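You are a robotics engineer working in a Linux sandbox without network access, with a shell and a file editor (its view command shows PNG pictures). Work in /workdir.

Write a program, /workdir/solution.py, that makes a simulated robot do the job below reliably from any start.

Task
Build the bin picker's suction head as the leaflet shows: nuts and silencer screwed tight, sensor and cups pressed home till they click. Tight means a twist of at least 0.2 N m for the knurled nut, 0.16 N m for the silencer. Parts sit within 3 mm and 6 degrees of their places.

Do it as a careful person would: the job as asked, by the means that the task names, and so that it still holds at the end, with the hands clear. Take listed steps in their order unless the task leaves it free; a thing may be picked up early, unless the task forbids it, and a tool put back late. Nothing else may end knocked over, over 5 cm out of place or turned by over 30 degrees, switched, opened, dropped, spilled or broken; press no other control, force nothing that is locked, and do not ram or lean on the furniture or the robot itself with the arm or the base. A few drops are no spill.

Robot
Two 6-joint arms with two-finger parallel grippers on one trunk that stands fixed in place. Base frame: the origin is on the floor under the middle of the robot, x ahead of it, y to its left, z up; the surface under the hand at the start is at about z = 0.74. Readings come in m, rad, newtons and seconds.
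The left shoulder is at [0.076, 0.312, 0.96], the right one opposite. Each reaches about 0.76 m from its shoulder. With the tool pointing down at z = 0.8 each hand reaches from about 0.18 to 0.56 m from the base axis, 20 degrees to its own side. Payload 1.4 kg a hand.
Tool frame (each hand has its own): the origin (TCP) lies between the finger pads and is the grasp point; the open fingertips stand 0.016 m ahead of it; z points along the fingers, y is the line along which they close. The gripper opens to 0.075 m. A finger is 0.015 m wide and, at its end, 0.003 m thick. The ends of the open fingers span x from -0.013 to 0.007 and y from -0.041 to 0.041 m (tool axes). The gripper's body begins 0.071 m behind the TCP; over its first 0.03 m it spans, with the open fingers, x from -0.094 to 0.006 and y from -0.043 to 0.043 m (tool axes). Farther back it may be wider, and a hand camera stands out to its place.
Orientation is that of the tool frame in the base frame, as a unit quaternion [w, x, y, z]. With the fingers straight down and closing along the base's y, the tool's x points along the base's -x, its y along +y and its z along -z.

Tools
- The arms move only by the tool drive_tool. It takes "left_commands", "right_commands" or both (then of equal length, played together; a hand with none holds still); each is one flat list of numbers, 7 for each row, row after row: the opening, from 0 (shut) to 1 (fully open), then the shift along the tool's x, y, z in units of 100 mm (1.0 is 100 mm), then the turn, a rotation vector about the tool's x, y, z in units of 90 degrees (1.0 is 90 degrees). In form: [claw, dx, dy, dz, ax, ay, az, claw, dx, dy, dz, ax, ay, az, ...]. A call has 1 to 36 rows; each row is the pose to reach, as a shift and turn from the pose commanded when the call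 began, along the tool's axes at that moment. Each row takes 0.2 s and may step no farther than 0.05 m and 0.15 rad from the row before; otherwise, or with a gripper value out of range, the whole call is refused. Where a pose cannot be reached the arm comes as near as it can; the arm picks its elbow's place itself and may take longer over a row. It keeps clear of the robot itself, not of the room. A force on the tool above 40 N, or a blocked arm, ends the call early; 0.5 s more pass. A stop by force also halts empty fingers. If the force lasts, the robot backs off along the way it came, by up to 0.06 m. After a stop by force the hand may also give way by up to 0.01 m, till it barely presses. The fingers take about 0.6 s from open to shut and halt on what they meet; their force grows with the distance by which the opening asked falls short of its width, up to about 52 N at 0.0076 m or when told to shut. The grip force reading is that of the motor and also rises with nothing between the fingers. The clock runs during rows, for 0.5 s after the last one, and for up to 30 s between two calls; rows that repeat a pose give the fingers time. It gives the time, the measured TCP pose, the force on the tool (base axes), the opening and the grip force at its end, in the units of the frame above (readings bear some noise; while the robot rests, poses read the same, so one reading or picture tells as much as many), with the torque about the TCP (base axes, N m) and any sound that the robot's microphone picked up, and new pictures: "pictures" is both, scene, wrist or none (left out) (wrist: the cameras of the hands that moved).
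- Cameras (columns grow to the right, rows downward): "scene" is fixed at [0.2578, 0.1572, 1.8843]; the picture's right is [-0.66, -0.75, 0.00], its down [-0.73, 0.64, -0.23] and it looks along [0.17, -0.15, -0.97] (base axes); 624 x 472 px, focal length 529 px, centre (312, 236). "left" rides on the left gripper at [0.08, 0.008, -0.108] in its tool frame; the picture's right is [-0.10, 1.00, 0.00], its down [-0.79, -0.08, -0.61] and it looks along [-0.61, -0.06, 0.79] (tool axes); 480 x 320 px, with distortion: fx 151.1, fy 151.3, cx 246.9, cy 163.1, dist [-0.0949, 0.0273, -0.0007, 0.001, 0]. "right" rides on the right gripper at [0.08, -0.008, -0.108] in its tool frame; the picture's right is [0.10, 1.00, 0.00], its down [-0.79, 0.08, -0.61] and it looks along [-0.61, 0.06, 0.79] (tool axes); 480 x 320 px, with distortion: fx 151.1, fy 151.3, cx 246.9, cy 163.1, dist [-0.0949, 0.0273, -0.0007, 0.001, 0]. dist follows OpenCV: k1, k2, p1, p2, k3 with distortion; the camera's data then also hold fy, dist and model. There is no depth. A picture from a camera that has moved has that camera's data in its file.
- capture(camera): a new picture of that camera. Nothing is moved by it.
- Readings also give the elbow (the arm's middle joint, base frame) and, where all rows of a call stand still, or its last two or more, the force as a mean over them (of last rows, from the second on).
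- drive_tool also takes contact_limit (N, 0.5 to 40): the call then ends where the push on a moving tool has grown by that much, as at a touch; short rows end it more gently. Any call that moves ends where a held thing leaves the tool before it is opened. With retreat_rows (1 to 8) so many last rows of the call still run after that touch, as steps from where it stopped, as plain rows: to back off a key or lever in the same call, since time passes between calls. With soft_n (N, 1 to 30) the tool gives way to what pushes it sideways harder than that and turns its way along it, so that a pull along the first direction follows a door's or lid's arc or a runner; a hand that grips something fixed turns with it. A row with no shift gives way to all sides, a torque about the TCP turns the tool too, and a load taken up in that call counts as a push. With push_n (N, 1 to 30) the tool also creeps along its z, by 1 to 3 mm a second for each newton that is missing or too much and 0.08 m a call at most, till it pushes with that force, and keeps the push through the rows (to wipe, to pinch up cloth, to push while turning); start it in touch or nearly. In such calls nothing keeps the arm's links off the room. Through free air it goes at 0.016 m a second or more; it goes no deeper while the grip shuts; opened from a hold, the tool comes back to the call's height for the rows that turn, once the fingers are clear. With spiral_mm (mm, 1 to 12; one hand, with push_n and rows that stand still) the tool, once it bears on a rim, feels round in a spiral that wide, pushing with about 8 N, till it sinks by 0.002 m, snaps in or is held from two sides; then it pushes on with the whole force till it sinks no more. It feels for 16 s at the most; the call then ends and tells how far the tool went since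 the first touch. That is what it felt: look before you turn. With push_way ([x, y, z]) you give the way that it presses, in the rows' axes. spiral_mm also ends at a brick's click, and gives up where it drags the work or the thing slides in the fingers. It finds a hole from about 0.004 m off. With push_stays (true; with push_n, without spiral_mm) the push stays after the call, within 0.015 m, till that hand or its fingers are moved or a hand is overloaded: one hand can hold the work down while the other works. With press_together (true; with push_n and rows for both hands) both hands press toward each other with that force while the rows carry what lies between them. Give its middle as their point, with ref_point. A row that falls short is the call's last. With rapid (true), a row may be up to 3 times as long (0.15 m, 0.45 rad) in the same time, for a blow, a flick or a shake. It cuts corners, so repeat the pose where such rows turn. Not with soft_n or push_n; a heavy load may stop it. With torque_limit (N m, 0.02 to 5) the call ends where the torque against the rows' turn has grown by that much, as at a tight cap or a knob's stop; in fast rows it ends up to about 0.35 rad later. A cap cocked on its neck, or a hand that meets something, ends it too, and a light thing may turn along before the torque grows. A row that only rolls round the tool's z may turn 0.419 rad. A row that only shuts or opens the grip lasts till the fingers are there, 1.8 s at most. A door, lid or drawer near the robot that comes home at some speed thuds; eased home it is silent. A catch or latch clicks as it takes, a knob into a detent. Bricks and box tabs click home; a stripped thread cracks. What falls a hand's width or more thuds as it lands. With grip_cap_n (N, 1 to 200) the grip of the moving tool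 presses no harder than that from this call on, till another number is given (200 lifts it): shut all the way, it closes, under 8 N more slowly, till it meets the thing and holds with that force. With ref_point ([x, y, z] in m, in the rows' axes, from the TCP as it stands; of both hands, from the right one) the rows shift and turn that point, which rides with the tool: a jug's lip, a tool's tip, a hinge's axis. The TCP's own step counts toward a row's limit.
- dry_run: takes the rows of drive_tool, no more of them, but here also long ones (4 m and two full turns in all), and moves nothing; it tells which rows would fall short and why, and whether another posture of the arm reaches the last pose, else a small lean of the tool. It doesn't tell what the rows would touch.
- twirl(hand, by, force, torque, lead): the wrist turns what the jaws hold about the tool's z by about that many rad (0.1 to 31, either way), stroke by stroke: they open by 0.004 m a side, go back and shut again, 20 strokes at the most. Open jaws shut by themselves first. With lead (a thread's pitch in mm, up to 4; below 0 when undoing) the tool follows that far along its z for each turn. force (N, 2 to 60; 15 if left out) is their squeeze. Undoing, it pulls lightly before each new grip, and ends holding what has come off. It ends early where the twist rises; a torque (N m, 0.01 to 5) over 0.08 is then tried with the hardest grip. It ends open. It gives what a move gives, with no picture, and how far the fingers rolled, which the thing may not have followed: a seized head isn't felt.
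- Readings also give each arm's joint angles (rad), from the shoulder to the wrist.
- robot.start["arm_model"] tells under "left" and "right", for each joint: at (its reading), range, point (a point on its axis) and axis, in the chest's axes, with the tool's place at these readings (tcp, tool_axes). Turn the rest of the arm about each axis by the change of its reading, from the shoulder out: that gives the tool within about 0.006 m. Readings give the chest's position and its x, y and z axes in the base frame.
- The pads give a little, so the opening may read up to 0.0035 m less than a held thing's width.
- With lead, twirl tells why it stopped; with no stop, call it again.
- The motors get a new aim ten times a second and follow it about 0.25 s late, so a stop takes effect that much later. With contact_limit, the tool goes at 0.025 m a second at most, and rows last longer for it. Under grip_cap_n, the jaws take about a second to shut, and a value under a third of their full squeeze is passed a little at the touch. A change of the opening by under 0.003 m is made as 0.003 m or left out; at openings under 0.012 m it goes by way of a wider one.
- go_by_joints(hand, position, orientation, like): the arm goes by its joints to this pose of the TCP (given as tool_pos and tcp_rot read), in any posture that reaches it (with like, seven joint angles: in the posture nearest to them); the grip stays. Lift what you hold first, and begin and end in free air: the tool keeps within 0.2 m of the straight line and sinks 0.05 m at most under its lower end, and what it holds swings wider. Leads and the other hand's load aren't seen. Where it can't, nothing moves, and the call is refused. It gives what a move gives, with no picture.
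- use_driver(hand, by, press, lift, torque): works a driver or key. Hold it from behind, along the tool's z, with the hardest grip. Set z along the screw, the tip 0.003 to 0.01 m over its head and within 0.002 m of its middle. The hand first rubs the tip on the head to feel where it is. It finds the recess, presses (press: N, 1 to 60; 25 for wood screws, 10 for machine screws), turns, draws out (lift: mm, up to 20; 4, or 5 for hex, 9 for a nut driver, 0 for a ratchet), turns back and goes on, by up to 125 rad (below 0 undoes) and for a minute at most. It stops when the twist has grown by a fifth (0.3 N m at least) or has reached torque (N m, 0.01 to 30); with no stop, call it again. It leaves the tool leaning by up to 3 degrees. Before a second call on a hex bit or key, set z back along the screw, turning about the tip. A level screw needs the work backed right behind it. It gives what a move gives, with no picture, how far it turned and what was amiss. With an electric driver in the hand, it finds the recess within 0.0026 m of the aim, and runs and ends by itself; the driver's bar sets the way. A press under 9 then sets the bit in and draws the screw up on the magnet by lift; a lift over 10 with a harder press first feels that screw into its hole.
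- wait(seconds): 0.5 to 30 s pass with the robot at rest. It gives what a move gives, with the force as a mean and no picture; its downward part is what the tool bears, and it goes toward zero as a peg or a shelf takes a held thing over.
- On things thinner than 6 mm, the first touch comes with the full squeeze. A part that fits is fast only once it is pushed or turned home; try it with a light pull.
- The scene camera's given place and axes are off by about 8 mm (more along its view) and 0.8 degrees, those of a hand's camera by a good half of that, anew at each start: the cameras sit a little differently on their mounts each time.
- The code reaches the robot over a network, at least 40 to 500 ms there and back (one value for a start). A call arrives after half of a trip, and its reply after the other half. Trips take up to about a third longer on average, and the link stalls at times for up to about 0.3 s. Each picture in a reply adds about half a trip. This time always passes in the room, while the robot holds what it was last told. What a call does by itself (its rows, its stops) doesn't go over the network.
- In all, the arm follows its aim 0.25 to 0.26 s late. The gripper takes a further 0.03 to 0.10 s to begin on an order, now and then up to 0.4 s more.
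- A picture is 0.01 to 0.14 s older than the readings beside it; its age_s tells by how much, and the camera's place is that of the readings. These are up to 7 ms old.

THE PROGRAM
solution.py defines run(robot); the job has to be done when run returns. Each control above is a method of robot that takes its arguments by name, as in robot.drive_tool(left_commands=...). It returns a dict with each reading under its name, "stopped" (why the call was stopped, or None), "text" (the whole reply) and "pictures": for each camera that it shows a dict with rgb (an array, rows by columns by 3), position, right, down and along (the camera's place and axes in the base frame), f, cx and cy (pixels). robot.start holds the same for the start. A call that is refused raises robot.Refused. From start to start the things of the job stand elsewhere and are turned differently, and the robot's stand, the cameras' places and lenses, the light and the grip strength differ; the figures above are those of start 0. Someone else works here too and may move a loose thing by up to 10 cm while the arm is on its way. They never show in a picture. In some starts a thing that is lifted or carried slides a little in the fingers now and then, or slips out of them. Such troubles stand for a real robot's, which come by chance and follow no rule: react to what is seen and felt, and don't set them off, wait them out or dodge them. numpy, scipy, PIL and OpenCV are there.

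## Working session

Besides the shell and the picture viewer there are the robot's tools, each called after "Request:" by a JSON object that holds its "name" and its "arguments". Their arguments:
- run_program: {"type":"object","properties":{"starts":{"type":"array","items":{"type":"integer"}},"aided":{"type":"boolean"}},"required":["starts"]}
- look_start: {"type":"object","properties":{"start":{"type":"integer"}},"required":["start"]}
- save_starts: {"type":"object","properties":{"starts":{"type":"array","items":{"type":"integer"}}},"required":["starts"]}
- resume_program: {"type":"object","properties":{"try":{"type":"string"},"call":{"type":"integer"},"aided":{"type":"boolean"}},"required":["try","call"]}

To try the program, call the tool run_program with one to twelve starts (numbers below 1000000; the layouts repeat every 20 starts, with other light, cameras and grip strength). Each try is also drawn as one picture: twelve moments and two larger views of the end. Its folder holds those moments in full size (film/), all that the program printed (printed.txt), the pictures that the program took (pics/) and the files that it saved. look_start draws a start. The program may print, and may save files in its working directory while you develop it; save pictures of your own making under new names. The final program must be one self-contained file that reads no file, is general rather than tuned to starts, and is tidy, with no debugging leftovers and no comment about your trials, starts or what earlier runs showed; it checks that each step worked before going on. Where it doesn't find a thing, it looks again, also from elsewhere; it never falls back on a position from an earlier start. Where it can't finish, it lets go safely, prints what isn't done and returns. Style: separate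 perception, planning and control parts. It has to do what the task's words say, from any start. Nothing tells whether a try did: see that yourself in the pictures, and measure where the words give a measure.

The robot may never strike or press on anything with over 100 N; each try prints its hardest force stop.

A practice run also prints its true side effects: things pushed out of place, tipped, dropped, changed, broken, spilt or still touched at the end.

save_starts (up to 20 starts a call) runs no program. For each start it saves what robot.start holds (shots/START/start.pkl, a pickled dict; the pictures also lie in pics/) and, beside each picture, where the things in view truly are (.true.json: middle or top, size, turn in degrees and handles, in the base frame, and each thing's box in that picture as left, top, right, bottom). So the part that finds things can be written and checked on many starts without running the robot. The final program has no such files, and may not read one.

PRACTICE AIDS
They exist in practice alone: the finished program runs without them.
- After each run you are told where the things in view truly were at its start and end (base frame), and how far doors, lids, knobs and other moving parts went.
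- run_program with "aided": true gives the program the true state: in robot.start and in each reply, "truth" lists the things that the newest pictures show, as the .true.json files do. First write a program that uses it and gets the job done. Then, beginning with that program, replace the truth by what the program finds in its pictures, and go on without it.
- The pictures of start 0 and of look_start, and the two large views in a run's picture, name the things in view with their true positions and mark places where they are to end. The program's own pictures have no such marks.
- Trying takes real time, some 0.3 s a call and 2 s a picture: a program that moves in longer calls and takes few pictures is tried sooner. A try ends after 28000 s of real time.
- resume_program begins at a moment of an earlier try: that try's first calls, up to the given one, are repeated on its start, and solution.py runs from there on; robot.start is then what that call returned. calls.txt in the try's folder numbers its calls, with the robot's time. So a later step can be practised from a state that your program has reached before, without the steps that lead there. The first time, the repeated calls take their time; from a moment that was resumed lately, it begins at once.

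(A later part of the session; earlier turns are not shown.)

```bash
cd /workdir; cat src/c_tracking.py
```

```text
# ======================================================================================
# Perception: fitting the models' edges to the pictures
# ======================================================================================

def picture_pose(picture):
    axes = np.array([picture['right'], picture['down'], picture['along']]).T
    return pose(np.array(picture['position']) * 1000, Rotation.from_matrix(axes).as_matrix())


class View:
    """A picture and the pose of its camera; doubt is how far that may be off, as a twist about the pivot."""

    def __init__(self, picture, T, doubt=(0,) * 6, pivot=None, gain=1.0, riders=()):
        self.picture = picture
        self.image = picture['rgb'].astype(np.float32) * np.float32(gain)
        self.T, self.expected, self.doubt = T, T, np.array(doubt, float)
        self.pivot = T[:3, 3] if pivot is None else pivot
        self.riders = list(riders)      # solids that move with the camera: (shapes, pose in its frame)
        self.reading = None             # what the arm read as the picture was taken

    @property
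    def eye(self):
        return self.T[:3, 3]

    def project(self, points, T=None):
        """Pixels of the points, and which of them lie in the picture."""
        T, lens = self.T if T is None else T, self.picture
        local = (points - T[:3, 3]) @ T[:3, :3]
        x, y = local[:, :2].T / np.maximum(local[:, 2], 0.1)
        r = np.minimum(x * x + y * y, 9)
        k1, k2, p1, p2, k3 = lens.get('dist', np.zeros(5))
        radial = 1 + r * (k1 + r * (k2 + r * k3))
        u = (x * radial + 2 * p1 * x * y + p2 * (r + 2 * x * x)) * lens['f'] + lens['cx']
        v = (y * radial + p1 * (r + 2 * y * y) + 2 * p2 * x * y) * lens.get('fy', lens['f']) + lens['cy']
        rows, columns = self.image.shape[:2]
        return np.c_[u, v], (local[:, 2] > 15) & (r < 4.5) & (u > 3) & (u < columns - 4) & (v > 3) & (v < rows - 4)

    def colours(self, pixels):
        pixels = np.atleast_3d(pixels.T).T.astype(np.float32) if pixels.ndim == 2 else pixels.astype(np.float32)
        return cv2.remap(self.image, pixels[..., 0], pixels[..., 1], cv2.INTER_CUBIC, borderMode=cv2.BORDER_REPLICATE)

    def hidden(self, points, things):
        """Which points lie behind the things or behind what rides with the camera."""
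        behind = np.zeros(len(points), bool)
        length = np.linalg.norm(points - self.eye, axis=1)
        for shapes, T in [(t.shapes, t.T) for t in things] + [(s, self.T @ T) for s, T in self.riders]:
            eye, sight = carry(inverse(T), self.eye), (points - self.eye) @ T[:3, :3]
            for planes in (shape.planes for shape in shapes if shape.planes is not None):
                rate = sight @ planes[:, :3].T
                reach = -(planes[:, :3] @ eye + planes[:, 3] + 0.3) / np.where(np.abs(rate) < 1e-9, 1e-9, rate)
                enter, leave = np.where(rate < 0, reach, 0).max(1), np.where(rate >= 0, reach, 9).min(1)
                behind |= (enter < leave) & (enter < 1 - 1 / length)
        return behind


class Edges:
    """The edge points of some things that a view should show."""

    def __init__(self, view, things, others=()):
        rows = [np.zeros((0, 13))]
        for k, thing in enumerate(things):
            R, eye = thing.T[:3, :3], carry(inverse(thing.T), view.eye)
            for points, tangent, outward, tint, shows in (e for shape in thing.shapes for e in shape.edges(eye)):
                rows.append(np.c_[carry(thing.T, points), tangent @ R.T, outward @ R.T,
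                                  np.tile(np.r_[TINTS[tint], k], (len(points), 1))][shows])
        rows = np.vstack(rows)
        rows = rows[view.project(rows[:, :3])[1]]
        rows = rows[~view.hidden(rows[:, :3], [*things, *others])]
        self.view, self.points, self.tint, self.owner = view, rows[:, :3], rows[:, 9:12], rows[:, 12].astype(int)
        self.pixels = view.project(self.points)[0]
        along = view.project(self.points + 0.1 * rows[:, 3:6])[0] - self.pixels
        out = view.project(self.points + 0.1 * rows[:, 6:9])[0] - self.pixels
        normal = along[:, ::-1] * [1, -1] / (np.linalg.norm(along, axis=1, keepdims=True) + 1e-12)
        self.normal = normal * np.where((normal * out).sum(1) < 0, -1, 1)[:, None]

    def seek(self, reach):
        """How far along each normal the edge lies in the picture (pixels), and how sharp it is there."""
        if not len(self.points):
            return np.zeros(0), np.zeros(0)
        step = 0.25
        s = np.arange(-reach - 1, reach + 1.01, step)
        line = self.pixels[:, None] + s[None, :, None] * self.normal[:, None]
        across = (self.normal[:, ::-1] * [1, -1])[:, None]
        colours = sum(self.view.colours(line + k * across) for k in (-0.6, 0, 0.6)) / 3
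        light = np.minimum(0.35 + colours.mean((1, 2)) / 130, 1)
        profile = (colours * self.tint[:, None]).sum(2) / light[:, None]
        fall, s = (profile[:, :-6] - profile[:, 6:]) / (6 * step), s[3:-3]
        peak = (fall[:, 1:-1] >= fall[:, :-2]) & (fall[:, 1:-1] > fall[:, 2:])
        merit = np.where(peak, fall[:, 1:-1], 0) * np.exp(-0.5 * (s[1:-1] / reach) ** 2)
        i, j = np.arange(len(fall)), merit.argmax(1) + 1
        a, b, c = fall[i, j - 1], fall[i, j], fall[i, j + 1]
        return s[j] + step * np.clip(0.5 * (a - c) / np.minimum(a - 2 * b + c, -1e-6), -1, 1), b * (merit.max(1) > 0)

    def gradient(self):
        """Pixels along each normal per millimetre that the point moves."""
        return np.stack([((self.view.project(self.points + 0.1 * axis)[0] - self.pixels) * self.normal).sum(1) / 0.1
                         for axis in np.eye(3)], axis=1)

    def contrast(self, pixels, blur=1.0):
        """Mean evidence (0 to 1) for the edges lying at each of several sets of pixels."""
        step = self.view.colours(pixels - blur * self.normal) - self.view.colours(pixels + blur * self.normal)
        return np.clip((step * self.tint).sum(2) / 40, -0.3, 1).mean(1)


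def fit(views, things, doubts, reaches=(5, 3, 2, 1.5), others=(), hinge=(0, 0, 0), steady=False):
    """Moves the cameras, and the things that have a doubt, till the edges match the pictures.

    Things turn about the hinge in their own frame. Returns, for each thing, how many of its edge points were matched and how many should show.
    """
    movers = list(views) + [thing for thing in things if thing in doubts]
    doubt = np.concatenate([view.doubt * (not steady) for view in views] + [doubts[thing] for thing in movers[len(views):]])
    starts = [view.expected for view in views] + [thing.T for thing in movers[len(views):]]
    anchors = [carry(inverse(view.expected), view.pivot) for view in views] + [hinge] * (len(movers) - len(views))
    free = doubt > 0
    for reach in reaches:
        pivots = [carry(mover.T, anchor) for mover, anchor in zip(movers, anchors)]
        slopes, offsets, sharpness, owners = [], [], [], []
        for v, view in enumerate(views):
            edges = Edges(view, things, others)
            pull, slope = edges.gradient(), np.zeros((len(edges.points), len(doubt)))
            for m, mover in enumerate(movers):
                if m == v or m >= len(views):
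                    sign = -1.0 if m == v else (edges.owner == things.index(mover))[:, None]
                    slope[:, 6 * m:6 * m + 6] = sign * np.c_[pull, np.cross(edges.points - pivots[m], pull)]
            for store, value in zip((slopes, offsets, sharpness, owners), (slope, *edges.seek(reach), edges.owner)):
                store.append(value)
        slope, offset, sharp, owner = (np.concatenate(x) for x in (slopes, offsets, sharpness, owners))
        slope = slope[:, free] * doubt[free]
        gone = np.concatenate([np.r_[pivot - carry(start, anchor), difference(mover.T, start)[3:]]
                               for mover, start, anchor, pivot in zip(movers, starts, anchors, pivots)])[free] / doubt[free]
        change, noise = np.zeros(free.sum()), max(0.6, reach / 3)
        for _ in range(8):
            weight = np.clip((sharp - 4) / 14, 0, 1) / noise ** 2 / (1 + ((slope @ change - offset) / (0.6 * noise)) ** 2)
            change = np.linalg.solve((slope.T * weight) @ slope + np.eye(len(change)), (slope.T * weight) @ offset - gone)
        twists = np.zeros(len(doubt))
        twists[free] = change * doubt[free]
        for mover, twist, pivot in zip(movers, twists.reshape(-1, 6), pivots):
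            mover.T = twisted(mover.T, twist, pivot)
    matched = (sharp > 5) & (np.abs(slope @ change - offset) < 0.8)
    return {thing: (int(matched[owner == k].sum()), int((owner == k).sum())) for k, thing in enumerate(things)}


def share(support, least=10):
    matched, shown = support
    return matched / max(shown, least)


def swing_camera(view, things, span):
    """Turns the camera, by up to span, to where the things' edges match best."""
    for span, n in ((span, 6), (span / 5, 2)):
        edges = Edges(view, things)
        if not len(edges.points):
            return
        steps = np.linspace(-span, span, 2 * n + 1)
        options = [view.T @ pose(axes=rot([a, b, c])) for a in steps for b in steps for c in steps[::2]]
        pixels = np.array([view.project(edges.points, T)[0] for T in options])
        view.T = options[int(np.argmax(edges.contrast(pixels, 1 + 15 * span)))]


def agreement(support):
    """The share of edge points that matched, but for one thing that may have been moved; none if a fixture is amiss."""
    total = np.sum(list(support.values()), axis=0)
    if any(thing.kind in FIXTURES and counts[1] > max(total[1] / 5, 40) and share(counts) < 0.45 for thing, counts in support.items()):
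        return 0.0
    moved = [counts for thing, counts in support.items() if thing.kind not in FIXTURES and share(counts) < 0.3]
    return max(share(total - counts, 60) for counts in [(0, 0), *moved])


def align(view, things, doubts, spans):
    """Fits the view's pose, and the things that have a doubt, from swings of several spans till the edges match.

    Returns how well they agree, each thing's counts and each thing's pose as fitted.
    """
    before, tries = {thing: thing.T for thing in things}, []
    for span in spans:
        view.T = view.expected
        if span:
            swing_camera(view, things, span)
        support = fit([view], things, doubts, (8, 5, 3, 2, 1.5) if span else (5, 3, 2, 1.5))
        tries.append((agreement(support), support, {thing: thing.T for thing in things}, view.T))
        for thing in things:
            thing.T = before[thing]
        if tries[-1][0] > 0.7:
            break
    quality, support, found, view.T = max(tries, key=lambda result: result[0])
    return quality, support, found


def fit_mount(pictures, mount, width, gain):
    """The camera's pose on the gripper, from where it shows the fingers."""
    fingers = Thing('fingers', pose(), shapes=finger_outline(width))
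    views = [View(picture, mount, gain=gain) for picture in pictures]
    fit(views, [fingers], {fingers: (8, 8, 8, 0, 0, 0)}, (10, 8, 5, 3, 2, 1.5))
    return inverse(fingers.T) @ mount


# ======================================================================================
# Perception: finding things by their colours
# ======================================================================================

PALETTE = dict(table=(140, 100, 64), blue=(25, 70, 130), red=(210, 70, 45), white=(200, 190, 175), dark=(45, 43, 40),
               green=(45, 140, 55), yellow=(215, 160, 25))
# A kind's colour, and the width, length and mean height of the patch that it shows in that colour.
PATCHES = {'manifold': ('blue', 54, 363, 62), 'gasket': ('red', 56, 240, 3), 'plate': ('white', 60, 240, 9),
           'rack': ('dark', 54, 255, 5), 'tray': ('dark', 52, 230, 4),
           'large cup': ('green', 36, 36, 28), 'small cup': ('yellow', 28, 28, 28),
           'nut': ('white', 28, 28, 13), 'silencer': ('dark', 36, 36, 20),
           'sensor': ('yellow', 18, 18, 42), 'nozzle': ('yellow', 14, 14, 35), 'filter': ('dark', 20, 20, 20)}
FALLEN_PATCHES = {'large cup': ('green', 34, 34, 18), 'small cup': ('yellow', 28, 28, 14), 'nut': ('white', 18, 18, 20),
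                  'silencer': ('dark', 34, 34, 16), 'sensor': ('yellow', 14, 14, 10), 'nozzle': ('yellow', 14, 14, 12),
                  'filter': ('white', 18, 18, 12)}


def hue(colours):
    log = np.log(np.maximum(colours, 0) + 14.0)
    return log - 0.6 * log.mean(-1, keepdims=True)


def table_gain(views):
    """The gain on red, green and blue that gives the table its usual colour in these views."""
    points = np.array([(x, y, TABLE) for x in range(300, 650, 10) for y in range(-450, 450, 10)], float)
    colours = []
    for view in views:
        pixels, inside = view.project(points)
        colours.append(view.colours(pixels)[0][inside & ~view.hidden(points, [])])
    gain = np.array(PALETTE['table']) / np.maximum(np.median(np.vstack(colours), axis=0), 10)
    return np.clip(gain / gain[1], 0.75, 1.3) * np.clip(gain[1], 0.5, 2)


class Chart:
    """The colours in a view, laid out on the table's plane; what the things hide is left blank."""
    STEP = 3.0

    def __init__(self, view, things=()):
        x, y = np.meshgrid(np.arange(200, 800, self.STEP), np.arange(-660, 660, self.STEP))
        self.eye, self.points = view.eye, np.dstack([x, y, np.full_like(x, TABLE)])
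        pixels, inside = view.project(self.points.reshape(-1, 3))
        self.known = (inside & ~view.hidden(self.points.reshape(-1, 3), [])).reshape(x.shape)
        seen = hue(view.colours(pixels.reshape(*x.shape, 2)))
        self.labels = np.argmin([((seen - hue(np.array(colour))) ** 2).sum(2) for colour in PALETTE.values()], axis=0)
        self.labels[view.hidden(self.points.reshape(-1, 3), things).reshape(x.shape)] = -1

    def guesses(self, kind, floor, count, fallen=False):
        """Scores and poses of the patches that look most like such a thing standing at that height, or fallen."""
        colour, width, length, height = (FALLEN_PATCHES if fallen else PATCHES)[kind]
        scale = (self.eye[2] - TABLE) / (self.eye[2] - floor - height)
        evidence = (((self.labels == list(PALETTE).index(colour)) - 0.5) * self.known).astype(np.float32)
        reach = int((length / 2 + 20) * scale / self.STEP)
        x, y = np.mgrid[-reach:reach + 1, -reach:reach + 1][::-1] * self.STEP / scale
        yaws, scores = np.arange(-90, 90, 4) * DEG if length > width else [0.0], []
        for yaw in yaws:
            across, along = np.abs(x * np.cos(yaw) + y * np.sin(yaw)), np.abs(y * np.cos(yaw) - x * np.sin(yaw))
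            outside = np.maximum(across - width / 2, along - length / 2) if length > width else np.hypot(x, y) - width / 2
            core = (np.hypot(x, y) < 7.5) & (kind == 'nut' and not fallen)
            inner, band = (outside < 0) & ~core, (outside > 2) & (outside < 12)
            kernel = inner / inner.sum() - (band + 3 * core) / (band + 3 * core).sum()
            scores.append(cv2.filter2D(evidence, -1, kernel.astype(np.float32)))
        score, turn, found = np.max(scores, axis=0), np.argmax(scores, axis=0), []
        while len(found) < count and score.max() > 0.12:
            peak = np.unravel_index(score.argmax(), score.shape)
            place = self.eye + (self.points[peak] - self.eye) / scale
            if np.hypot(place[0], abs(place[1]) - 250) < 720:
                found.append((score[peak], pose(np.r_[place[:2], floor], rot(UP * yaws[turn[peak]]))))
            score[np.linalg.norm(self.points - self.points[peak], axis=2) < 0.4 * (width + length) * scale] = 0
        return found
```

```bash
cd /workdir; cat src/e_planning.py src/f_control.py
```

```text
# ======================================================================================
# Planning: what an arm can reach, and with which attitude the hand is clear of the things
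# ======================================================================================

class Arm:
    """The arm's kinematics in its working posture (elbow up)."""
    SHOULDER, UPPER, FORE, BEND, WRIST = 20.0, 263.8, 252.2, 0.2402, 74.0
    WRIST_IN_TOOL = np.array([-44.0, 0.0, -166.3])
    STIFFNESS = np.array([75, 72, 70, 13, 10, 10]) * 1000.0     # N mm per rad
    FRICTION = np.array([2.2, 8, 6, 5, 3.5, 2]) / 1000          # rad by which each joint trails its aim

    def __init__(self, start, side):
        self.base = (np.array(start['chest position']) + np.array(start['arm_model'][side]['point'][0]) * [1, 1, 0]) * 1000
        self.drift = Drift(self)
        self.span = 513.0       # the farthest from the shoulder that the knuckle may go
        self.shunned = []       # poses of the tool at which the present step keeps failing

    def solve(self, T):
        """The joints' axes, a point on each, and the least angle by which they keep off their limits."""
        wrist, finger = carry(T, self.WRIST_IN_TOOL), T[:3, 2]
        out = (wrist - self.base) * [1, 1, 0]
        out /= norm(out)
        side = np.cross(UP, out)
        forward = np.cross(finger, side)
        forward /= norm(forward)
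        shoulder = self.base + self.SHOULDER * out
        knuckle = wrist + self.WRIST * np.cross(forward, side)
        r, z = (knuckle - shoulder) @ out, knuckle[2] - shoulder[2]
        cosine = (r * r + z * z - self.UPPER ** 2 - self.FORE ** 2) / (2 * self.UPPER * self.FORE)
        fold = np.arccos(np.clip(cosine, -1, 1))
        lift = np.arctan2(r, z) - np.arctan2(self.FORE * np.sin(fold), self.UPPER + self.FORE * np.cos(fold))
        elbow = shoulder + self.UPPER * (np.sin(lift) * out + np.cos(lift) * UP)
        pitch = np.pi - np.arctan2(forward[2], forward @ out) - lift - fold - self.BEND
        roll = np.arctan2(T[:3, 1] @ forward, -T[:3, 0] @ forward)
        stretch = (self.span - np.hypot(r, z)) / 65
        margin = min(stretch, 2.7 - fold, 1.536 - abs(pitch), 2.06 - abs(roll), 2.05 - lift, 1.5 + lift)
        return (np.array([UP, side, side, side, forward, finger]),
                np.array([self.base, shoulder, elbow, knuckle, wrist, wrist]), margin)

    def margin(self, T):
        return self.solve(twisted(T, -self.drift.trend(T)))[2]

    def azimuth(self, T):
        x, y, _ = carry(T, self.WRIST_IN_TOOL) - self.base
        return np.arctan2(y, x)

    def bearing(self, place):
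        return np.arctan2(place[1] - self.base[1], place[0] - self.base[0])

    def jacobian(self, T):
        axes, points, _ = self.solve(T)
        return np.r_[np.cross(axes, T[:3, 3] - points).T, axes.T]

    def aim_for(self, T, before, force, point):
        """The aim that brings the soft joints from before to T and makes them exert the force at the point."""
        axes, points, _ = self.solve(T)
        motion = np.linalg.lstsq(self.jacobian(T), difference(T, before), rcond=None)[0]
        angles = (self.FRICTION * np.tanh(motion / self.FRICTION)
                  + (np.cross(point - points, force) * axes).sum(1) / self.STIFFNESS)
        for axis, pivot, angle in zip(axes[::-1], points[::-1], angles[::-1]):
            T = twisted(T, np.r_[0, 0, 0, axis * angle], pivot)
        return T


class Drift:
    """Learns, from the camera, how far the hand truly lies from where the motors read it.

    A Gaussian process: offsets of the joints, the tool and the bench, sag under the arm's weight and the
    first joint's play, plus what nearby poses and recent looks have in common.
    """
    PLAY = 0.0045
    SPREAD = np.r_[[0.02] * 3, [0.035] * 3, [3.0] * 3, [0.03] * 3, [0.015] * 3, 0.001, [4.0] * 3]
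    UNIT = np.r_[[1.0] * 3, [0.004] * 3]

    def __init__(self, arm):
        self.arm, self.looks, self.weights, self.causes = arm, [], np.zeros(0), np.zeros(len(self.SPREAD))

    def describe(self, T, lag):
        _, points, _ = self.arm.solve(T)
        J, frame = self.arm.jacobian(T), np.kron(np.eye(2), T[:3, :3])
        lever = np.linalg.norm((carry(T, (-30, 0, -110)) - points[1:4])[:, :2], axis=1) / 400
        features = np.c_[J, frame, J[:, 1:4] * lever, J[:, 0] * lag / self.PLAY * 2, np.eye(6, 3)]
        features = features * self.SPREAD / self.UNIT[:, None]
        return features, np.r_[T[:3, 3], carry(T, (0, 0, -150)), carry(T, (80, 0, 0))], J[:, 0] * lag

    @staticmethod
    def covariance(a, b, looks_apart):
        common = 1.5 ** 2 * np.exp(-0.5 * (norm(a[1] - b[1]) / 150) ** 2)
        common += 0.8 ** 2 * np.exp(-norm(a[1] - b[1]) / 60 - looks_apart / 3)
        return a[0] @ b[0].T + common * np.eye(6)

    def learn(self, read, lag, true):
        at = self.describe(read, lag)
        self.looks = self.looks[-39:] + [(at, (difference(true, read) - at[2]) / self.UNIT)]
        K = np.block([[self.covariance(a, b, abs(i - j)) for j, (b, _) in enumerate(self.looks)]
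                      for i, (a, _) in enumerate(self.looks)])
        self.weights = np.linalg.solve(K + 0.02 * np.eye(len(K)), np.concatenate([seen for _, seen in self.looks]))
        self.causes = np.vstack([at[0] for at, _ in self.looks]).T @ self.weights

    def trend(self, read):
        """The offset, roughly and quickly."""
        return self.describe(read, 0)[0] @ self.causes * self.UNIT

    def offset(self, read, lag):
        at = self.describe(read, lag)
        if not self.looks:
            return at[2]
        k = np.hstack([self.covariance(at, b, len(self.looks) - 1 - j) for j, (b, _) in enumerate(self.looks)])
        return at[2] + k @ self.weights * self.UNIT


def gaps(points, things):
    """How near the points come to the table and to each solid of the things (negative inside)."""
    found = [points[:, 2].min() - TABLE]
    for thing in things:
        local = carry(inverse(thing.T), points)
        found += [(local @ shape.planes[:, :3].T + shape.planes[:, 3]).max(1).min()
                  for shape in thing.shapes if shape.planes is not None]
    return np.array(found)


def span_to(thing, place):
    """How far the place is from the thing's middle line, seen from above."""
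    x, y, _ = (place - thing.place) @ rot(UP * yaw_of(thing.T))
    return np.hypot(x, max(abs(y) - HALF_LENGTHS.get(thing.kind, 0), 0))


def near(things, place, radius):
    return [thing for thing in things if span_to(thing, place) < radius]


PINCH = np.array([1.0, 0.0, 11.0])


def pinching(place, heading, lean):
    """The tool's pose with the middle of the fingertips' pads at the place."""
    axes = tool_axes(heading, lean)
    return pose(place - axes @ PINCH, axes)


def swing(place, lean, start, end):
    """The tool's poses on its way round the vertical through the place, from one heading to another."""
    n = max(int(np.ceil(abs(end - start) / 0.135)), 1)
    return [pinching(place, heading, lean) for heading in np.linspace(start, end, n + 1)[1:]]


def awkwardness(arm, T, points, obstacles, rise=30):
    """A cost for the hand working at T: near the joints' limits, the obstacles or a shunned pose it is high."""
    margin = min(arm.margin(T), arm.margin(shifted(T, UP * rise)))
    if margin < 0.1:
        return np.inf
    gap = gaps(carry(T, points), obstacles)
    offs = [difference(T, other) for other in arm.shunned]
    failures = sum(norm(off[:2]) < 25 and abs(off[2]) < 60 and norm(off[3:]) < 14 * DEG for off in offs)
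    return (40 * max(0.45 - margin, 0) ** 2 + 0.1 * np.sum(np.maximum(6 - gap, 0) ** 2)
            + 20 * np.sum(np.maximum(1 - gap, 0)) + 3 * failures)


def best_heading(arm, place, lean, opening, obstacles):
    """The cost and the tool's pose of the best way to pinch at the place with this lean."""
    points, obstacles, options = gripper_points(opening), near(obstacles, place, 150), []
    for swing in np.arange(-90, 91, 10) * DEG:
        T = pinching(place, arm.bearing(place) + swing, lean)
        options.append((awkwardness(arm, T, points, obstacles) + 1.5 * swing ** 2, T))
    return min(options, key=lambda option: option[0])


def plan_transfer(arm, source, target, openings, obstacles):
    """The cost, the tool's pose for taking a round thing, and the lean and heading for leaving it upright."""
    options = []
    for lean in np.arange(15, 55, 3) * DEG:
        (a, A), (b, B) = (best_heading(arm, place, lean, opening, obstacles)
                          for place, opening in zip((source, target), openings))
        options.append((a + b + 4 * lean ** 2, A, lean, [yaw_of(B)]))
    return min(options, key=lambda option: option[0])


def plan_reach_over(arm, place, heading, opening, obstacles):
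    """The cost and the tool's pose for pinching close behind an obstacle, at full stretch and with the pads' near edges."""
    points, obstacles, options = gripper_points(opening), near(obstacles, place, 150), []
    for lean in np.arange(10, 31) * DEG:
        for beyond in range(10):
            T = pinching(place + rot(UP * heading)[:, 0] * beyond, heading, lean)
            tight = max(1 - gaps(carry(T, points), obstacles).min(), 0)
            options.append((beyond + 10 * tight ** 2 + 100 * max(0.17 - arm.margin(T), 0), T))
    return min(options, key=lambda option: option[0])


def plan_strokes(arm, place, lean, opening, obstacles):
    """The cost, and the first and last heading, of clockwise strokes about the vertical through the place."""
    points, obstacles = gripper_points(opening), near(obstacles, place, 150)
    headings = arm.bearing(place) + np.arange(70, -71, -10) * DEG
    costs = [awkwardness(arm, pinching(place, heading, lean), points, obstacles) for heading in headings]
    return min((max(costs[i:i + n + 1]) + 25 / n + 0.02 * abs(i + n / 2 - 7), headings[i], headings[i + n])
               for n in range(3, 11) for i in range(len(headings) - n))


def plan_screwing(arm, source, target, opening, obstacles):
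    """The cost, the tool's pose for taking a round thing, and the lean and headings for screwing it down."""
    options = []
    for lean in np.arange(18, 49, 3) * DEG:
        (a, grasp), (b, *headings) = (plan(arm, place, lean, opening, obstacles)
                                      for plan, place in ((best_heading, source), (plan_strokes, target)))
        options.append((a + b + 4 * lean ** 2, grasp, lean, headings))
    return min(options, key=lambda option: option[0])


def plan_long_transfer(arm, thing, target, spot, opening, obstacles):
    """The cost and the tool's pose for pinching a long thing lengthwise, with the fingertips' corners at a spot on it."""
    options, points = [], gripper_points(opening)
    for lean in np.arange(20, 61, 2.5) * DEG:
        axes = tool_axes(0, lean)
        relative = pose(spot - axes @ (FINGER_FRONT, 0, 16), axes)
        cost = sum(awkwardness(arm, T @ relative, points, near(obstacles, T[:3, 3], 250), 45) for T in (thing.T, target))
        options.append((cost + 2 * lean ** 2, thing.T @ relative))
    return min(options, key=lambda option: option[0])


LEAN_FORWARD, LEAN_BACK = 48 * DEG, -36 * DEG     # the most that the hand can lean close over the table
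LOWEST_PINCH = 9.5                                # the height at which the fingertips then just clear it


def plan_tipping(axis):
    """The cost and the lean for laying down a thing whose axis points so in the tool frame.

    It is stood on its foot if it can be, else laid flat, with its foot ahead if it can be.
    """
    options = []
    for lean in np.linspace(LEAN_BACK, LEAN_FORWARD, 29):
        x, _, z = tool_axes(0, lean) @ axis
        options.append((20 * np.arccos(min(z, 1)) if z > np.cos(15 * DEG) else 12 + 20 * abs(z) + 3 * x - lean / 2, lean))
    return min(options)


def plan_tipping_grasp(arm, thing, place, openings, obstacles):
    """The cost and the tool's pose for taking a fallen thing by its sides or, with the second opening, by its ends."""
    points, obstacles, options = [gripper_points(opening) for opening in openings], near(obstacles, place, 200), []
    x, y, z = thing.axis
    headings = ([(heading, False, 0) for heading in np.arange(-120, 121, 10) * DEG] if z < -0.9 else
                [(np.arctan2(y, x) + (turn + skew) * DEG, turn % 180 > 0, skew) for turn in (0, 90, 180, 270) for skew in (0, -15, 15)])
    for heading, endwise, skew in headings:
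        for lean in np.arange(LEAN_FORWARD, 10 * DEG, -6 * DEG):
            T = pinching(place, heading, lean)
            cost = plan_tipping(T[:3, :3].T @ rot(UP * skew * DEG) @ thing.axis)[0] + 3 * endwise + abs(skew) / 6 - 2 * np.cos(heading)
            options.append((cost + awkwardness(arm, T, points[endwise], obstacles), T))
    return min(options, key=lambda option: option[0])


def plan_tipping_spot(arm, other_arm, place, axis, lean, opening, obstacles):
    """A clear spot near the place, and a heading at which the hand can lean both ways over it.

    A thing that is laid flat there (its axis is given in the tool frame) can be taken again with its foot ahead.
    """
    def cost(arm, heading, lean):
        return min(awkwardness(arm, pinching(spot + UP * 12, heading, lean), points, around), 200) - 1.5 * np.cos(heading)

    points, side, options = gripper_points(opening), np.sign(arm.base[1]), []
    for spot in (np.array([x, side * y, TABLE]) for x in range(345, 406, 30) for y in range(0, 251, 25)):
        around, crowding = near(obstacles, spot, 200), sum(max(70 - span_to(thing, spot), 0) for thing in obstacles)
        for heading in arm.bearing(spot) + np.arange(-85, 86, 10) * DEG:
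            x, y, z = tool_axes(heading, lean) @ axis
            again = min(20, *(cost(taker, np.arctan2(-y, -x), LEAN_FORWARD) for taker in (arm, other_arm))) if z < 0.9 else 0
            options.append((cost(arm, heading, LEAN_FORWARD) + cost(arm, heading, lean) + again + crowding + norm(spot - place) / 200,
                            spot, heading))
    return min(options, key=lambda option: option[0])[1:]


def within_reach(arm, T, margin=0.2):
    """T, or the nearest pose that the arm reaches on the way to the shoulder, if need be in an easier attitude."""
    back = (arm.base - T[:3, 3]) * [1, 1, 0]
    ease = rotvec(tool_axes(arm.bearing(T[:3, 3]), 20 * DEG) @ T[:3, :3].T)
    for twist in (np.r_[200 * back / norm(back), 0, 0, 0], np.r_[60 * back / norm(back), ease]):
        for part in np.arange(40) / 40:
            trial = twisted(T, part * twist)
            if arm.margin(trial) > margin:
                return trial
    return T


def route(arm, start, goal, points, obstacles, room=18):
    """Poses that lead up from the start, over the obstacles and down to the goal."""
    way = [start] + between(start, goal, 25, 0.2)
    height = max(start[2, 3], goal[2, 3])
    if norm(difference(goal, start)[:2]) > 60:
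        height = max(height, TABLE + 55 - (points @ start[2, :3]).min())
    while height < 1000 and any(
            gaps(carry(shifted(T, UP * (height - T[2, 3])), points), near(obstacles, T[:3, 3], 220)).min() < room for T in way):
        height += 8
    over = [within_reach(arm, shifted(T, UP * (height - T[2, 3]))) for T in [start] + between(start, goal, 90, 0.28)]
    return over + [goal]


def hand_points(opening, load=None, grip=None):
    """Points on the hand and on the underside of its load, in the tool frame."""
    points = gripper_points(opening)
    if load is None:
        return points
    half = HALF_LENGTHS.get(load.kind)
    foot = ([(x, y, 0) for x in (-28, 0, 28) for y in np.linspace(-half, half, 17)] if half
            else np.r_[circle(8)[0] * 15, [(0, 0, 0)]])
    return np.r_[points, carry(grip, foot)]


# ======================================================================================
# Control: one hand, where it truly is, and how it moves
# ======================================================================================

class Leg:
    """A stretch of a move: to a true pose (None stays), pressing with a force, with the jaws at an opening."""

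    def __init__(self, goal=None, force=None, opening=None, step=45, turn=0.14, rest=0):
        self.goal, self.force, self.opening = goal, force, opening
        self.step, self.turn, self.rest = step, turn, rest


def turning(place, lean, start, end, force=None):
    """The legs that take the pinching fingers round the vertical through the place, from one heading to another."""
    return [Leg(T, force, turn=0.149) for T in swing(place, lean, start, end)] + [Leg(rest=1)]


class Hand:
    FULL = 75.0     # the jaws' widest opening
    SAG = 9.0       # how far the hand comes to rest below the pose that the robot holds as commanded

    def __init__(self, robot, side):
        self.robot, self.side = robot, side
        self.arm = Arm(robot.start, side)
        self.drift = self.arm.drift
        self.lag = 0.0                      # of the first joint's link behind its motor
        self.load, self.grip = None, None   # the held thing and its pose in the tool frame
        self.weight, self.held_width = 0.0, 0.0
        self.clicks = 0                     # things heard snapping home, less those heard popping off
        self.take(robot.start)
        self.aim, self.opening = self.read, self.width
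        self.aim_checks = 0
        self.mount = inverse(self.read) @ picture_pose(self.picture)
        self.gain = 1.0

    def take(self, reply, way=None):
        w, x, y, z = reply[self.side + '_tcp_rot']
        self.read = pose(np.array(reply[self.side + '_tool_pos']) * 1000, Rotation.from_quat([x, y, z, w]).as_matrix())
        if way is not None:
            self.lag = self.lag_after([*way, self.read])
        self.reply, self.picture = reply, reply.get('pictures', {}).get(self.side)
        self.width = reply[self.side + '_width'] * 1000
        self.force = np.array(reply.get(self.side + '_mean force', reply[self.side + '_wrist_force']))
        self.moment = np.array(reply[self.side + '_moment'])
        heard = str(reply.get('heard'))
        self.clicks += ('snap' in heard or 'click' in heard) - ('pop' in heard)
        self.put(twisted(self.read, self.drift.offset(self.read, self.lag)))

    def put(self, true):
        self.true = true
        if self.load:
            self.load.T = true @ self.grip

    def hold(self, thing, grip, weight):
        self.load, self.grip, self.weight, self.held_width = thing, grip, weight, self.width

    def let_go(self):
        self.load, self.weight = None, 0.0

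    @property
    def emptied(self):
        return self.load is not None and self.width < 0.55 * self.held_width

    def lag_after(self, readings):
        lag = self.lag
        for step in np.diff([self.arm.azimuth(T) for T in readings]):
            lag = np.clip(lag - step, -Drift.PLAY / 2, Drift.PLAY / 2)
        return lag

    def reading_for(self, goal, way=()):
        """What the motors will read when the hand truly is at the goal."""
        wanted = twisted(goal, difference(self.read, self.true))
        for _ in range(2):
            lag = self.lag_after([self.read, *way, wanted])
            wanted = twisted(wanted, difference(goal, twisted(wanted, self.drift.offset(wanted, lag))))
        return wanted

    def follow(self, legs, picture=False, **options):
        """Runs the legs in one go. Returns the reading that the last leg should end with."""
        aims, openings, way = [self.aim], [self.opening], [self.read]
        for leg in legs:
            wanted = way[-1] if leg.goal is None else self.reading_for(leg.goal, way[1:])
            point = carry(wanted @ self.grip, (0, 0, 0)) if self.load else carry(wanted, PINCH)
            aim = aims[-1] if leg.goal is None and leg.force is None else self.arm.aim_for(
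                wanted, way[-1], UP * self.weight + (0 if leg.force is None else np.array(leg.force)), point)
            rows = between(aims[-1], aim, leg.step, leg.turn) + [aim] * leg.rest
            aims, way = aims + rows, way + [wanted]
            openings += [openings[-1] if leg.opening is None else leg.opening] * len(rows)
        for first in range(1, len(aims), 36):
            rows, last = [], min(first + 36, len(aims))
            for T, opening in zip(aims[first:last], openings[first:last]):
                step = inverse(self.aim) @ T
                rows += [np.clip(opening / self.FULL, 0, 1), *(step[:3, 3] / 100), *(rotvec(step[:3, :3]) / (90 * DEG))]
            reply = self.robot.drive_tool(**{self.side + '_commands': [float(x) for x in rows]},
                                          pictures='wrist' if picture and last == len(aims) else 'none', **options)
            self.aim, self.opening = aims[last - 1], openings[last - 1]
            self.take(reply, way[:-1])
            short = 'out of reach' in reply['text']
            if short or reply['stopped']:
                self.aim, self.aim_checks = shifted(self.read, -UP * self.SAG * bool(reply['stopped'])), 0
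                self.arm.span -= 4 * short
                raise Stopped(f"the {self.side} arm was stopped: {reply['stopped'] or 'out of reach'}")
            if self.emptied:
                raise Trouble(f'the {self.load.kind} has left the {self.side} hand')
        return way[-1]

    def travel(self, legs, picture=False):
        """Follows legs that end in free air, where the reading shows how well the aim is known."""
        wanted = self.follow(legs, picture)
        self.aim_checks += 1
        self.aim = twisted(self.aim, difference(self.read, wanted) * max(1 / (self.aim_checks + 0.3), 0.25))

    def view(self, doubt):
        """The newest picture, with the gripper and its load as what hides things in it."""
        riders = [(gripper_solids(self.width), inverse(self.mount))]
        if self.load:
            riders.append((self.load.shapes, inverse(self.mount) @ self.grip))
        view = View(self.picture, self.true @ self.mount, doubt, self.true[:3, 3], self.gain, riders)
        view.reading = self.read, self.lag
        return view

    def seen_at(self, view):
        """Learns from one of its views whose pose has been fitted."""
        true = view.T @ inverse(self.mount)
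        self.drift.learn(*view.reading, true)
        self.put(true if view.picture is self.picture else twisted(self.read, self.drift.offset(self.read, self.lag)))
```

```bash
cd /workdir; sed -n 1,300p src/g_job.py
```

```text
# ======================================================================================
# The job
# ======================================================================================

class Part:
    """How a kind of thing is held and fitted.

    The jaws pinch it at a height over its foot, where it has a width, with a squeeze under which it may give.
    Its foot meets the hole or pin at the height mouth on the manifold, is led in by depth and ends at the
    height seat. A screwed thing is tight at the twist (N m).
    """

    def __init__(self, pinch, width, squeeze, weight, mouth=None, depth=None, seat=None, finish=None, twist=0.0, give=0.0):
        self.pinch, self.width, self.squeeze, self.weight, self.give = pinch, width, squeeze, weight, give
        self.mouth, self.depth, self.seat, self.finish, self.twist = mouth, depth, seat, finish, twist

    def fills(self, opening):
        return -4.2 - self.give < opening - self.width < 1.8


PARTS = {
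    'nozzle': Part(36, 13, 200, 0.3, PORT_TOP, 6, DECK - 16, 'drop'),
    'filter': Part(24, 18, 25, 0.0, DECK, 5, DECK - 16, 'drop'),
    'gasket': Part(-1, 19, 200, 0.5, STUD_TOP, 19, DECK, 'drop'),
    'plate': Part(22.5, 49, 200, 2.5, STUD_TOP, 26, DECK + 4, 'drop'),
    'nut': Part(13, 28, 200, 0.2, STUD_TOP, 2, DECK + 20, 'screw', 0.2),
    'silencer': Part(31, 32, 200, 0.2, PORT_TOP, 1.2, DECK, 'screw', 0.16),
    'sensor': Part(40, 18, 200, 0.3, DECK, 5, DECK - 16, 'press'),
    'small cup': Part(32, 27, 25, 0.0, DECK + 34, 5, DECK + 24, 'press', give=11),
    'large cup': Part(32, 36, 25, 0.0, DECK + 34, 5, DECK + 24, 'press', give=14),
}
PITCH = 1.25
LEAFLET = [('nozzle', PORT), *[('filter', y) for y in POCKETS[::-1]], ('gasket', 0), ('plate', 0),
           *[('nut', y) for y in STUDS[::-1]], ('silencer', PORT), ('sensor', SOCKET),
           ('small cup', -20), ('small cup', 20), ('large cup', -60), ('large cup', 60)]
# Where a thing is tried in turn, along the hand's heading and across it, from where its hole should be.
PECKS = ((0, 0), (0, 0), (1.3, 0), (-1.3, 0), (2.6, 0), (-2.6, 0), (0.6, 1.1), (-0.6, -1.1), (-0.6, 1.1), (0.6, -1.1),
         (3.9, 0), (-3.9, 0), (2, 1.1), (-2, -1.1), (-2, 1.1), (2, -1.1))
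# Places to look from with the left hand (the right one mirrors them): x, y, and heading, lean and roll in degrees.
STATIONS = ((435, 100, -20, 18), (450, 320, 0, 18))
MORE_STATIONS = ((685, 210, -8, 40, 75), (545, 160, -25, 30), (340, 140, -20, 0), (400, 440, 20, 15))


class Way:
    """A plan for one hand to move a thing: how it is held, the cost, the grasp, and the lean and headings at the far end."""

    def __init__(self, hand, part, cost, grasp, lean=None, headings=None):
        self.hand, self.part, self.cost, self.grasp, self.lean, self.headings = hand, part, cost, grasp, lean, headings

    @property
    def heading(self):
        return None if self.headings is None else np.mean(self.headings)


class Job:
    EASY = 9.0      # the cost up to which a plan is taken without weighing others
    HARD = 120.0    # the cost beyond which it is not tried

    def __init__(self, robot):
        self.robot = robot
        self.hands = [Hand(robot, 'left'), Hand(robot, 'right')]
        self.bench = Bench()
        self.to_do = list(LEAFLET)

    def on_manifold(self, y, z):
        return self.bench.one('manifold').T @ pose((0, y, z))

    def other_hand(self, hand):
        return self.hands[hand is self.hands[0]]

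    def hand_near(self, place):
        return min(self.hands, key=lambda hand: norm(hand.arm.base - place))

    # ---- moving ----------------------------------------------------------------------

    def station(self, hand, x, y, heading, lean, roll=0):
        side = np.sign(hand.arm.base[1])
        axes = tool_axes(side * heading * DEG, lean * DEG) @ rot(UP * side * roll * DEG)
        return within_reach(hand.arm, pose((x, side * y, TABLE + 210), axes))

    def park(self, hand):
        goal = self.station(hand, 340, 420, 10, 15)
        if norm(hand.true[:3, 3] - goal[:3, 3]) > 50:
            self.move(hand, goal, picture=False)

    def move(self, hand, goal, opening=None, picture=True):
        """Up, over the things and down to the goal."""
        points = hand_points(opening or hand.width, hand.load, hand.grip)
        start = within_reach(hand.arm, shifted(hand.true, UP * 16 * (hand.true[2, 3] < TABLE + 150)), 0.03)
        way = route(hand.arm, start, goal, points, self.bench.others(hand.load))
        legs = [Leg(T, opening=opening, step=25 if hand.load else 45) for T in way[:-1]]
        hand.travel([Leg(start, step=8), *legs, Leg(goal, opening=opening, step=20, rest=1)], picture)

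    def go(self, hand, goal, opening=None):
        self.park(self.other_hand(hand))
        self.move(hand, goal, opening)

    def settle(self, hand, goal, look, within, tries):
        """Moves to the goal (a function, as looks refine it) till the camera shows the hand there."""
        for _ in range(tries):
            hand.travel([Leg(goal(), step=6, rest=1)], picture=True)
            look()
            off = difference(hand.true, goal())
            if norm(off[:2]) < within[0] and abs(off[2]) < within[1] and norm(off[3:]) < 1.2 * DEG:
                return

    # ---- looking ---------------------------------------------------------------------

    def survey(self):
        """Calibrates both hand cameras and maps the bench."""
        views, pictures = {}, {}
        for hand in self.hands:
            self.move(hand, self.station(hand, 340, 420, 10, 15), Hand.FULL)
            hand.gain = table_gain([hand.view((0,) * 6)])
            pictures[hand] = [hand.picture]
            hand.mount = fit_mount(pictures[hand], hand.mount, hand.width, hand.gain)
        for stations in (STATIONS, MORE_STATIONS):
            for hand in self.hands:
                for station in stations:
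                    self.go(hand, self.station(hand, *station))
                    views[hand.view((8, 8, 8, 0.05, 0.05, 0.05))] = hand
                    pictures[hand].append(hand.picture)
                hand.mount = fit_mount(pictures[hand], hand.mount, hand.width, hand.gain)
            placed = self.bench.survey(list(views))
            if self.bench.mapped():
                break
        else:
            raise Trouble('the manifold, the rack and the tray are not all to be seen')
        for view in placed:
            views[view].seen_at(view)
        self.search()

    def search(self, place=None):
        """Looks from one station after another, first over the place, till nothing is missing."""
        stations = [(hand, self.station(hand, *station)) for station in (*MORE_STATIONS[:1], *STATIONS, *MORE_STATIONS[1:])
                    for hand in self.hands]
        if place is not None:
            hand = self.hand_near(place)
            stations.sort(key=lambda pair: norm(pair[1][:3, 3] - place))
            for rank, swing in ((0, 0), (2, 50), (3, -50)):
                heading = hand.arm.bearing(place) + swing * DEG
                over = pose(np.r_[place[:2], TABLE + 170] - rot(UP * heading)[:, 0] * 40, tool_axes(heading, 20 * DEG))
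                stations.insert(rank, (hand, within_reach(hand.arm, over)))
        for _ in range(2):
            views = []
            for hand, T in stations:
                if self.bench.missing():
                    self.go(hand, T, Hand.FULL)
                    if self.bench.look(hand):
                        views = views[-2:] + [self.bench.last_view]
                        self.bench.seek(views)
            if not self.bench.missing():
                return
            self.bench.suspect_fall(place)
        raise Trouble(f"the {' and the '.join(self.bench.missing())} cannot be found")

    def lose(self, thing, why):
        self.bench.things.remove(thing)
        self.bench.misses.append(thing)
        raise Lost(f'the {thing.kind} {why}', thing.place)

    def sight(self, hand, thing, doubt):
        """Locates a resting thing afresh. Returns how well it showed; one that is hidden is taken on trust."""
        if self.bench.hides(hand, thing):
            return float(bool(self.bench.look(hand)))
        floor = thing.place[2]
        shown = self.bench.look(hand, {thing: (doubt, doubt, 0.8, 0, 0, doubt * (0.006 * thing.long + 0.06 * thing.fallen))}).get(thing, 0)
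        thing.T = shifted(thing.T, UP * (floor - thing.place[2]))
        return shown

    def look_with_load(self, hand):
        """Locates the hand, and its load, which may have slid in the fingers."""
        self.bench.look(hand)
        doubt = (2, 0.3, 2, 0.02, 0.04, 0.02) if hand.load.long else (0.2, 0.2, 1.5, 0, 0.005, 0)
        shown, grip = self.bench.inspect_load(hand, doubt)
        for slide in (3, 6, 9, -3) if shown < 0.8 else ():
            other = self.bench.inspect_load(hand, doubt, slide)
            if other[0] > shown + 0.05:
                shown, grip = other
        if shown < 0.3:
            other = self.bench.inspect_load(hand, (3, 0.5, 6, 0.02, 0.15, 0.02), reaches=(12, 8, 5, 3, 2, 1.5))
            if other[0] > 0.65:
                shown, grip = other
        if shown > 0.3:
            hand.grip = grip
            hand.put(hand.true)
        return shown

    # ---- choosing a way --------------------------------------------------------------

    def plan_way(self, hand, thing, foot, screwed=False):
        part, obstacles = PARTS[thing.kind], self.bench.others(thing)
        if thing.long:
            obstacles = [other for other in obstacles if other.kind != 'filter']
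            return Way(hand, part, *plan_long_transfer(hand.arm, thing, foot, UP * part.pinch, part.width + 16, obstacles))
        source, target = thing.place + UP * part.pinch, foot[:3, 3] + UP * part.pinch
        if screwed:
            return Way(hand, part, *plan_screwing(hand.arm, source, target, part.width + 13, obstacles))
        return Way(hand, part, *plan_transfer(hand.arm, source, target, (part.width + 13, part.width + 8), obstacles))

    def plan_way_up(self, hand, thing):
        """A way to take a fallen thing about its middle, or a cup by its bellows."""
        part = PARTS[thing.kind]
        level = 24 if thing.kind in CUPS else thing.height / 2
        over_floor = thing.radius if thing.axis[2] > -0.9 else thing.height - level
        place = carry(thing.T, (0, 0, level)) + UP * max(LOWEST_PINCH - over_floor, 0)
        cost, grasp = plan_tipping_grasp(hand.arm, thing, place, (part.width + 13, thing.height + 13), self.bench.others(thing))
        width = thing.height + 1 if abs(grasp[:3, 1] @ thing.axis) > 0.7 else part.width
        return Way(hand, Part(level, width, part.squeeze, part.weight, give=part.give + 2), cost, grasp)

    def best_way(self, thing, foot, screwed=False):
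        return min((self.plan_way(hand, thing, foot, screwed) for hand in self.hands), key=lambda way: way.cost)

    def free_spot(self, thing):
        """A clear place on the table that both hands reach."""
        def cost(spot):
            crowding = sum(max(90 - span_to(other, spot), 0) for other in self.bench.others(thing))
            return norm(spot[:2] - (400, 0)) + 4 * crowding
        return pose(min((np.array([x, y, TABLE]) for x in range(340, 470, 15) for y in range(-150, 151, 15)), key=cost))

    # ---- taking and leaving ----------------------------------------------------------

    def approach(self, way, thing):
        """Brings the open jaws round the thing."""
        if way.cost > self.HARD:
            self.lose(thing, 'is out of reach')
        hand, relative = way.hand, inverse(thing.T) @ way.grasp
        self.go(hand, shifted(way.grasp, UP * 30), way.part.width + (16 if thing.long else 13))
        shown = 0 if thing.long else self.sight(hand, thing, 1.2)
        if shown < 0.5:
            shown = self.sight(hand, thing, 4)
        if self.bench.rests_otherwise(hand, thing, shown):
            raise Trouble(f'the {thing.kind} rests otherwise than it seemed')
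        if shown < (0.3 if thing.fallen else 0.35):
            self.lose(thing, 'is not where it was')
        if thing.long and self.bench.lies_farther_along(thing, [self.bench.last_view]):
            raise Trouble(f'the {thing.kind} lies farther along than it seemed')
        self.settle(hand, lambda: thing.T @ relative, lambda: self.sight(hand, thing, 0.6), (1.7, 1.8), 4)

    def pick(self, way, thing):
        hand, part = way.hand, way.part
        self.approach(way, thing)
        hand.follow([Leg(opening=0, rest=3)], picture=True, grip_cap_n=part.squeeze)
        shown = self.sight(hand, thing, 2 if thing.long else 0.5)
        if not part.fills(hand.width):
            if shown < 0.5 or hand.width < 6 or self.bench.hides(hand, thing):
                self.lose(thing, 'is not between the jaws')
            raise Trouble(f'the jaws closed to {hand.width:.0f} mm on the {thing.kind}')
        grip = inverse(hand.true) @ thing.T
        pinch, axis = carry(grip, (0, 0, part.pinch)), grip[:3, 2]
        squared = axis * ([0, 1, 0] if abs(axis[1]) > 0.7 else [1, 0, 1])
        hand.hold(thing, twisted(grip, np.r_[0, -pinch[1], 0, np.cross(axis, squared)], pinch), part.weight)
        thing.rest = thing.T

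    def holding_at(self, hand, foot, heading=None):
        """The tool's pose that puts the load's foot at a pose; a round load may be turned to the heading."""
        T = foot @ inverse(hand.grip)
        return T if heading is None else turned(T, wrap(heading - yaw_of(T)), foot[:3, 3])

    def release(self, hand, room):
        """Eases off, opens the jaws and lifts the hand clear."""
        width = max(hand.width, PARTS[hand.load.kind].width - 1.5) if hand.load else hand.width
        hand.let_go()
        hand.follow([Leg(hand.true, step=15, rest=1), Leg(opening=width + room, rest=2),
                     Leg(shifted(hand.true, UP * 28), step=10, rest=1)], picture=True)

    def set_down(self, hand, foot, heading):
        thing = hand.load
        self.go(hand, self.holding_at(hand, shifted(foot, UP * 20), heading))
        self.look_with_load(hand)
        self.settle(hand, lambda: self.holding_at(hand, shifted(foot, UP * 6), heading), lambda: self.look_with_load(hand), (3, 3), 2)
        hand.follow([Leg(self.holding_at(hand, foot, heading), -UP, step=2.5, rest=1)])
        self.leave_at(hand, foot, 16 if thing.long else 20)

    def leave_at(self, hand, foot, room):
        thing = hand.load
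        thing.T = foot
        self.release(hand, room)
        if self.sight(hand, thing, 4) < 0.3:
            self.lose(thing, 'does not stand where it was set down')

    def lay_down(self, hand):
        """Puts a fallen load on the table with the hand leaning back till the load stands, or lies ready for that."""
        thing, axis = hand.load, hand.grip[:3, 2]
        _, lean = plan_tipping(axis)
        spot, heading = plan_tipping_spot(hand.arm, self.other_hand(hand).arm, thing.place, axis, lean, hand.width + 14,
                                          self.bench.others(thing))
        sunk = -self.bench.clearance(Thing(thing.kind, pinching(spot, heading, lean) @ hand.grip, True))
        place = spot + UP * max(sunk, LOWEST_PINCH)
        sweep = [Leg(pinching(place + UP * 38, heading, part)) for part in np.linspace(LEAN_FORWARD, lean, 7)]
        self.go(hand, sweep[0].goal)
        self.bench.look(hand)
        hand.travel([*sweep[1:], Leg(pinching(place + UP * 10, heading, lean), step=6, rest=1)])
        hand.follow([Leg(pinching(place, heading, lean), -2 * UP, step=2.5, rest=1)])
        self.release(hand, 14)
        self.bench.let_settle(thing)
        hand.travel([*sweep[::-1], Leg(rest=1)], picture=True)
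        self.bench.rests_otherwise(hand, thing, self.sight(hand, thing, 4))

    def stand_up(self, thing):
```

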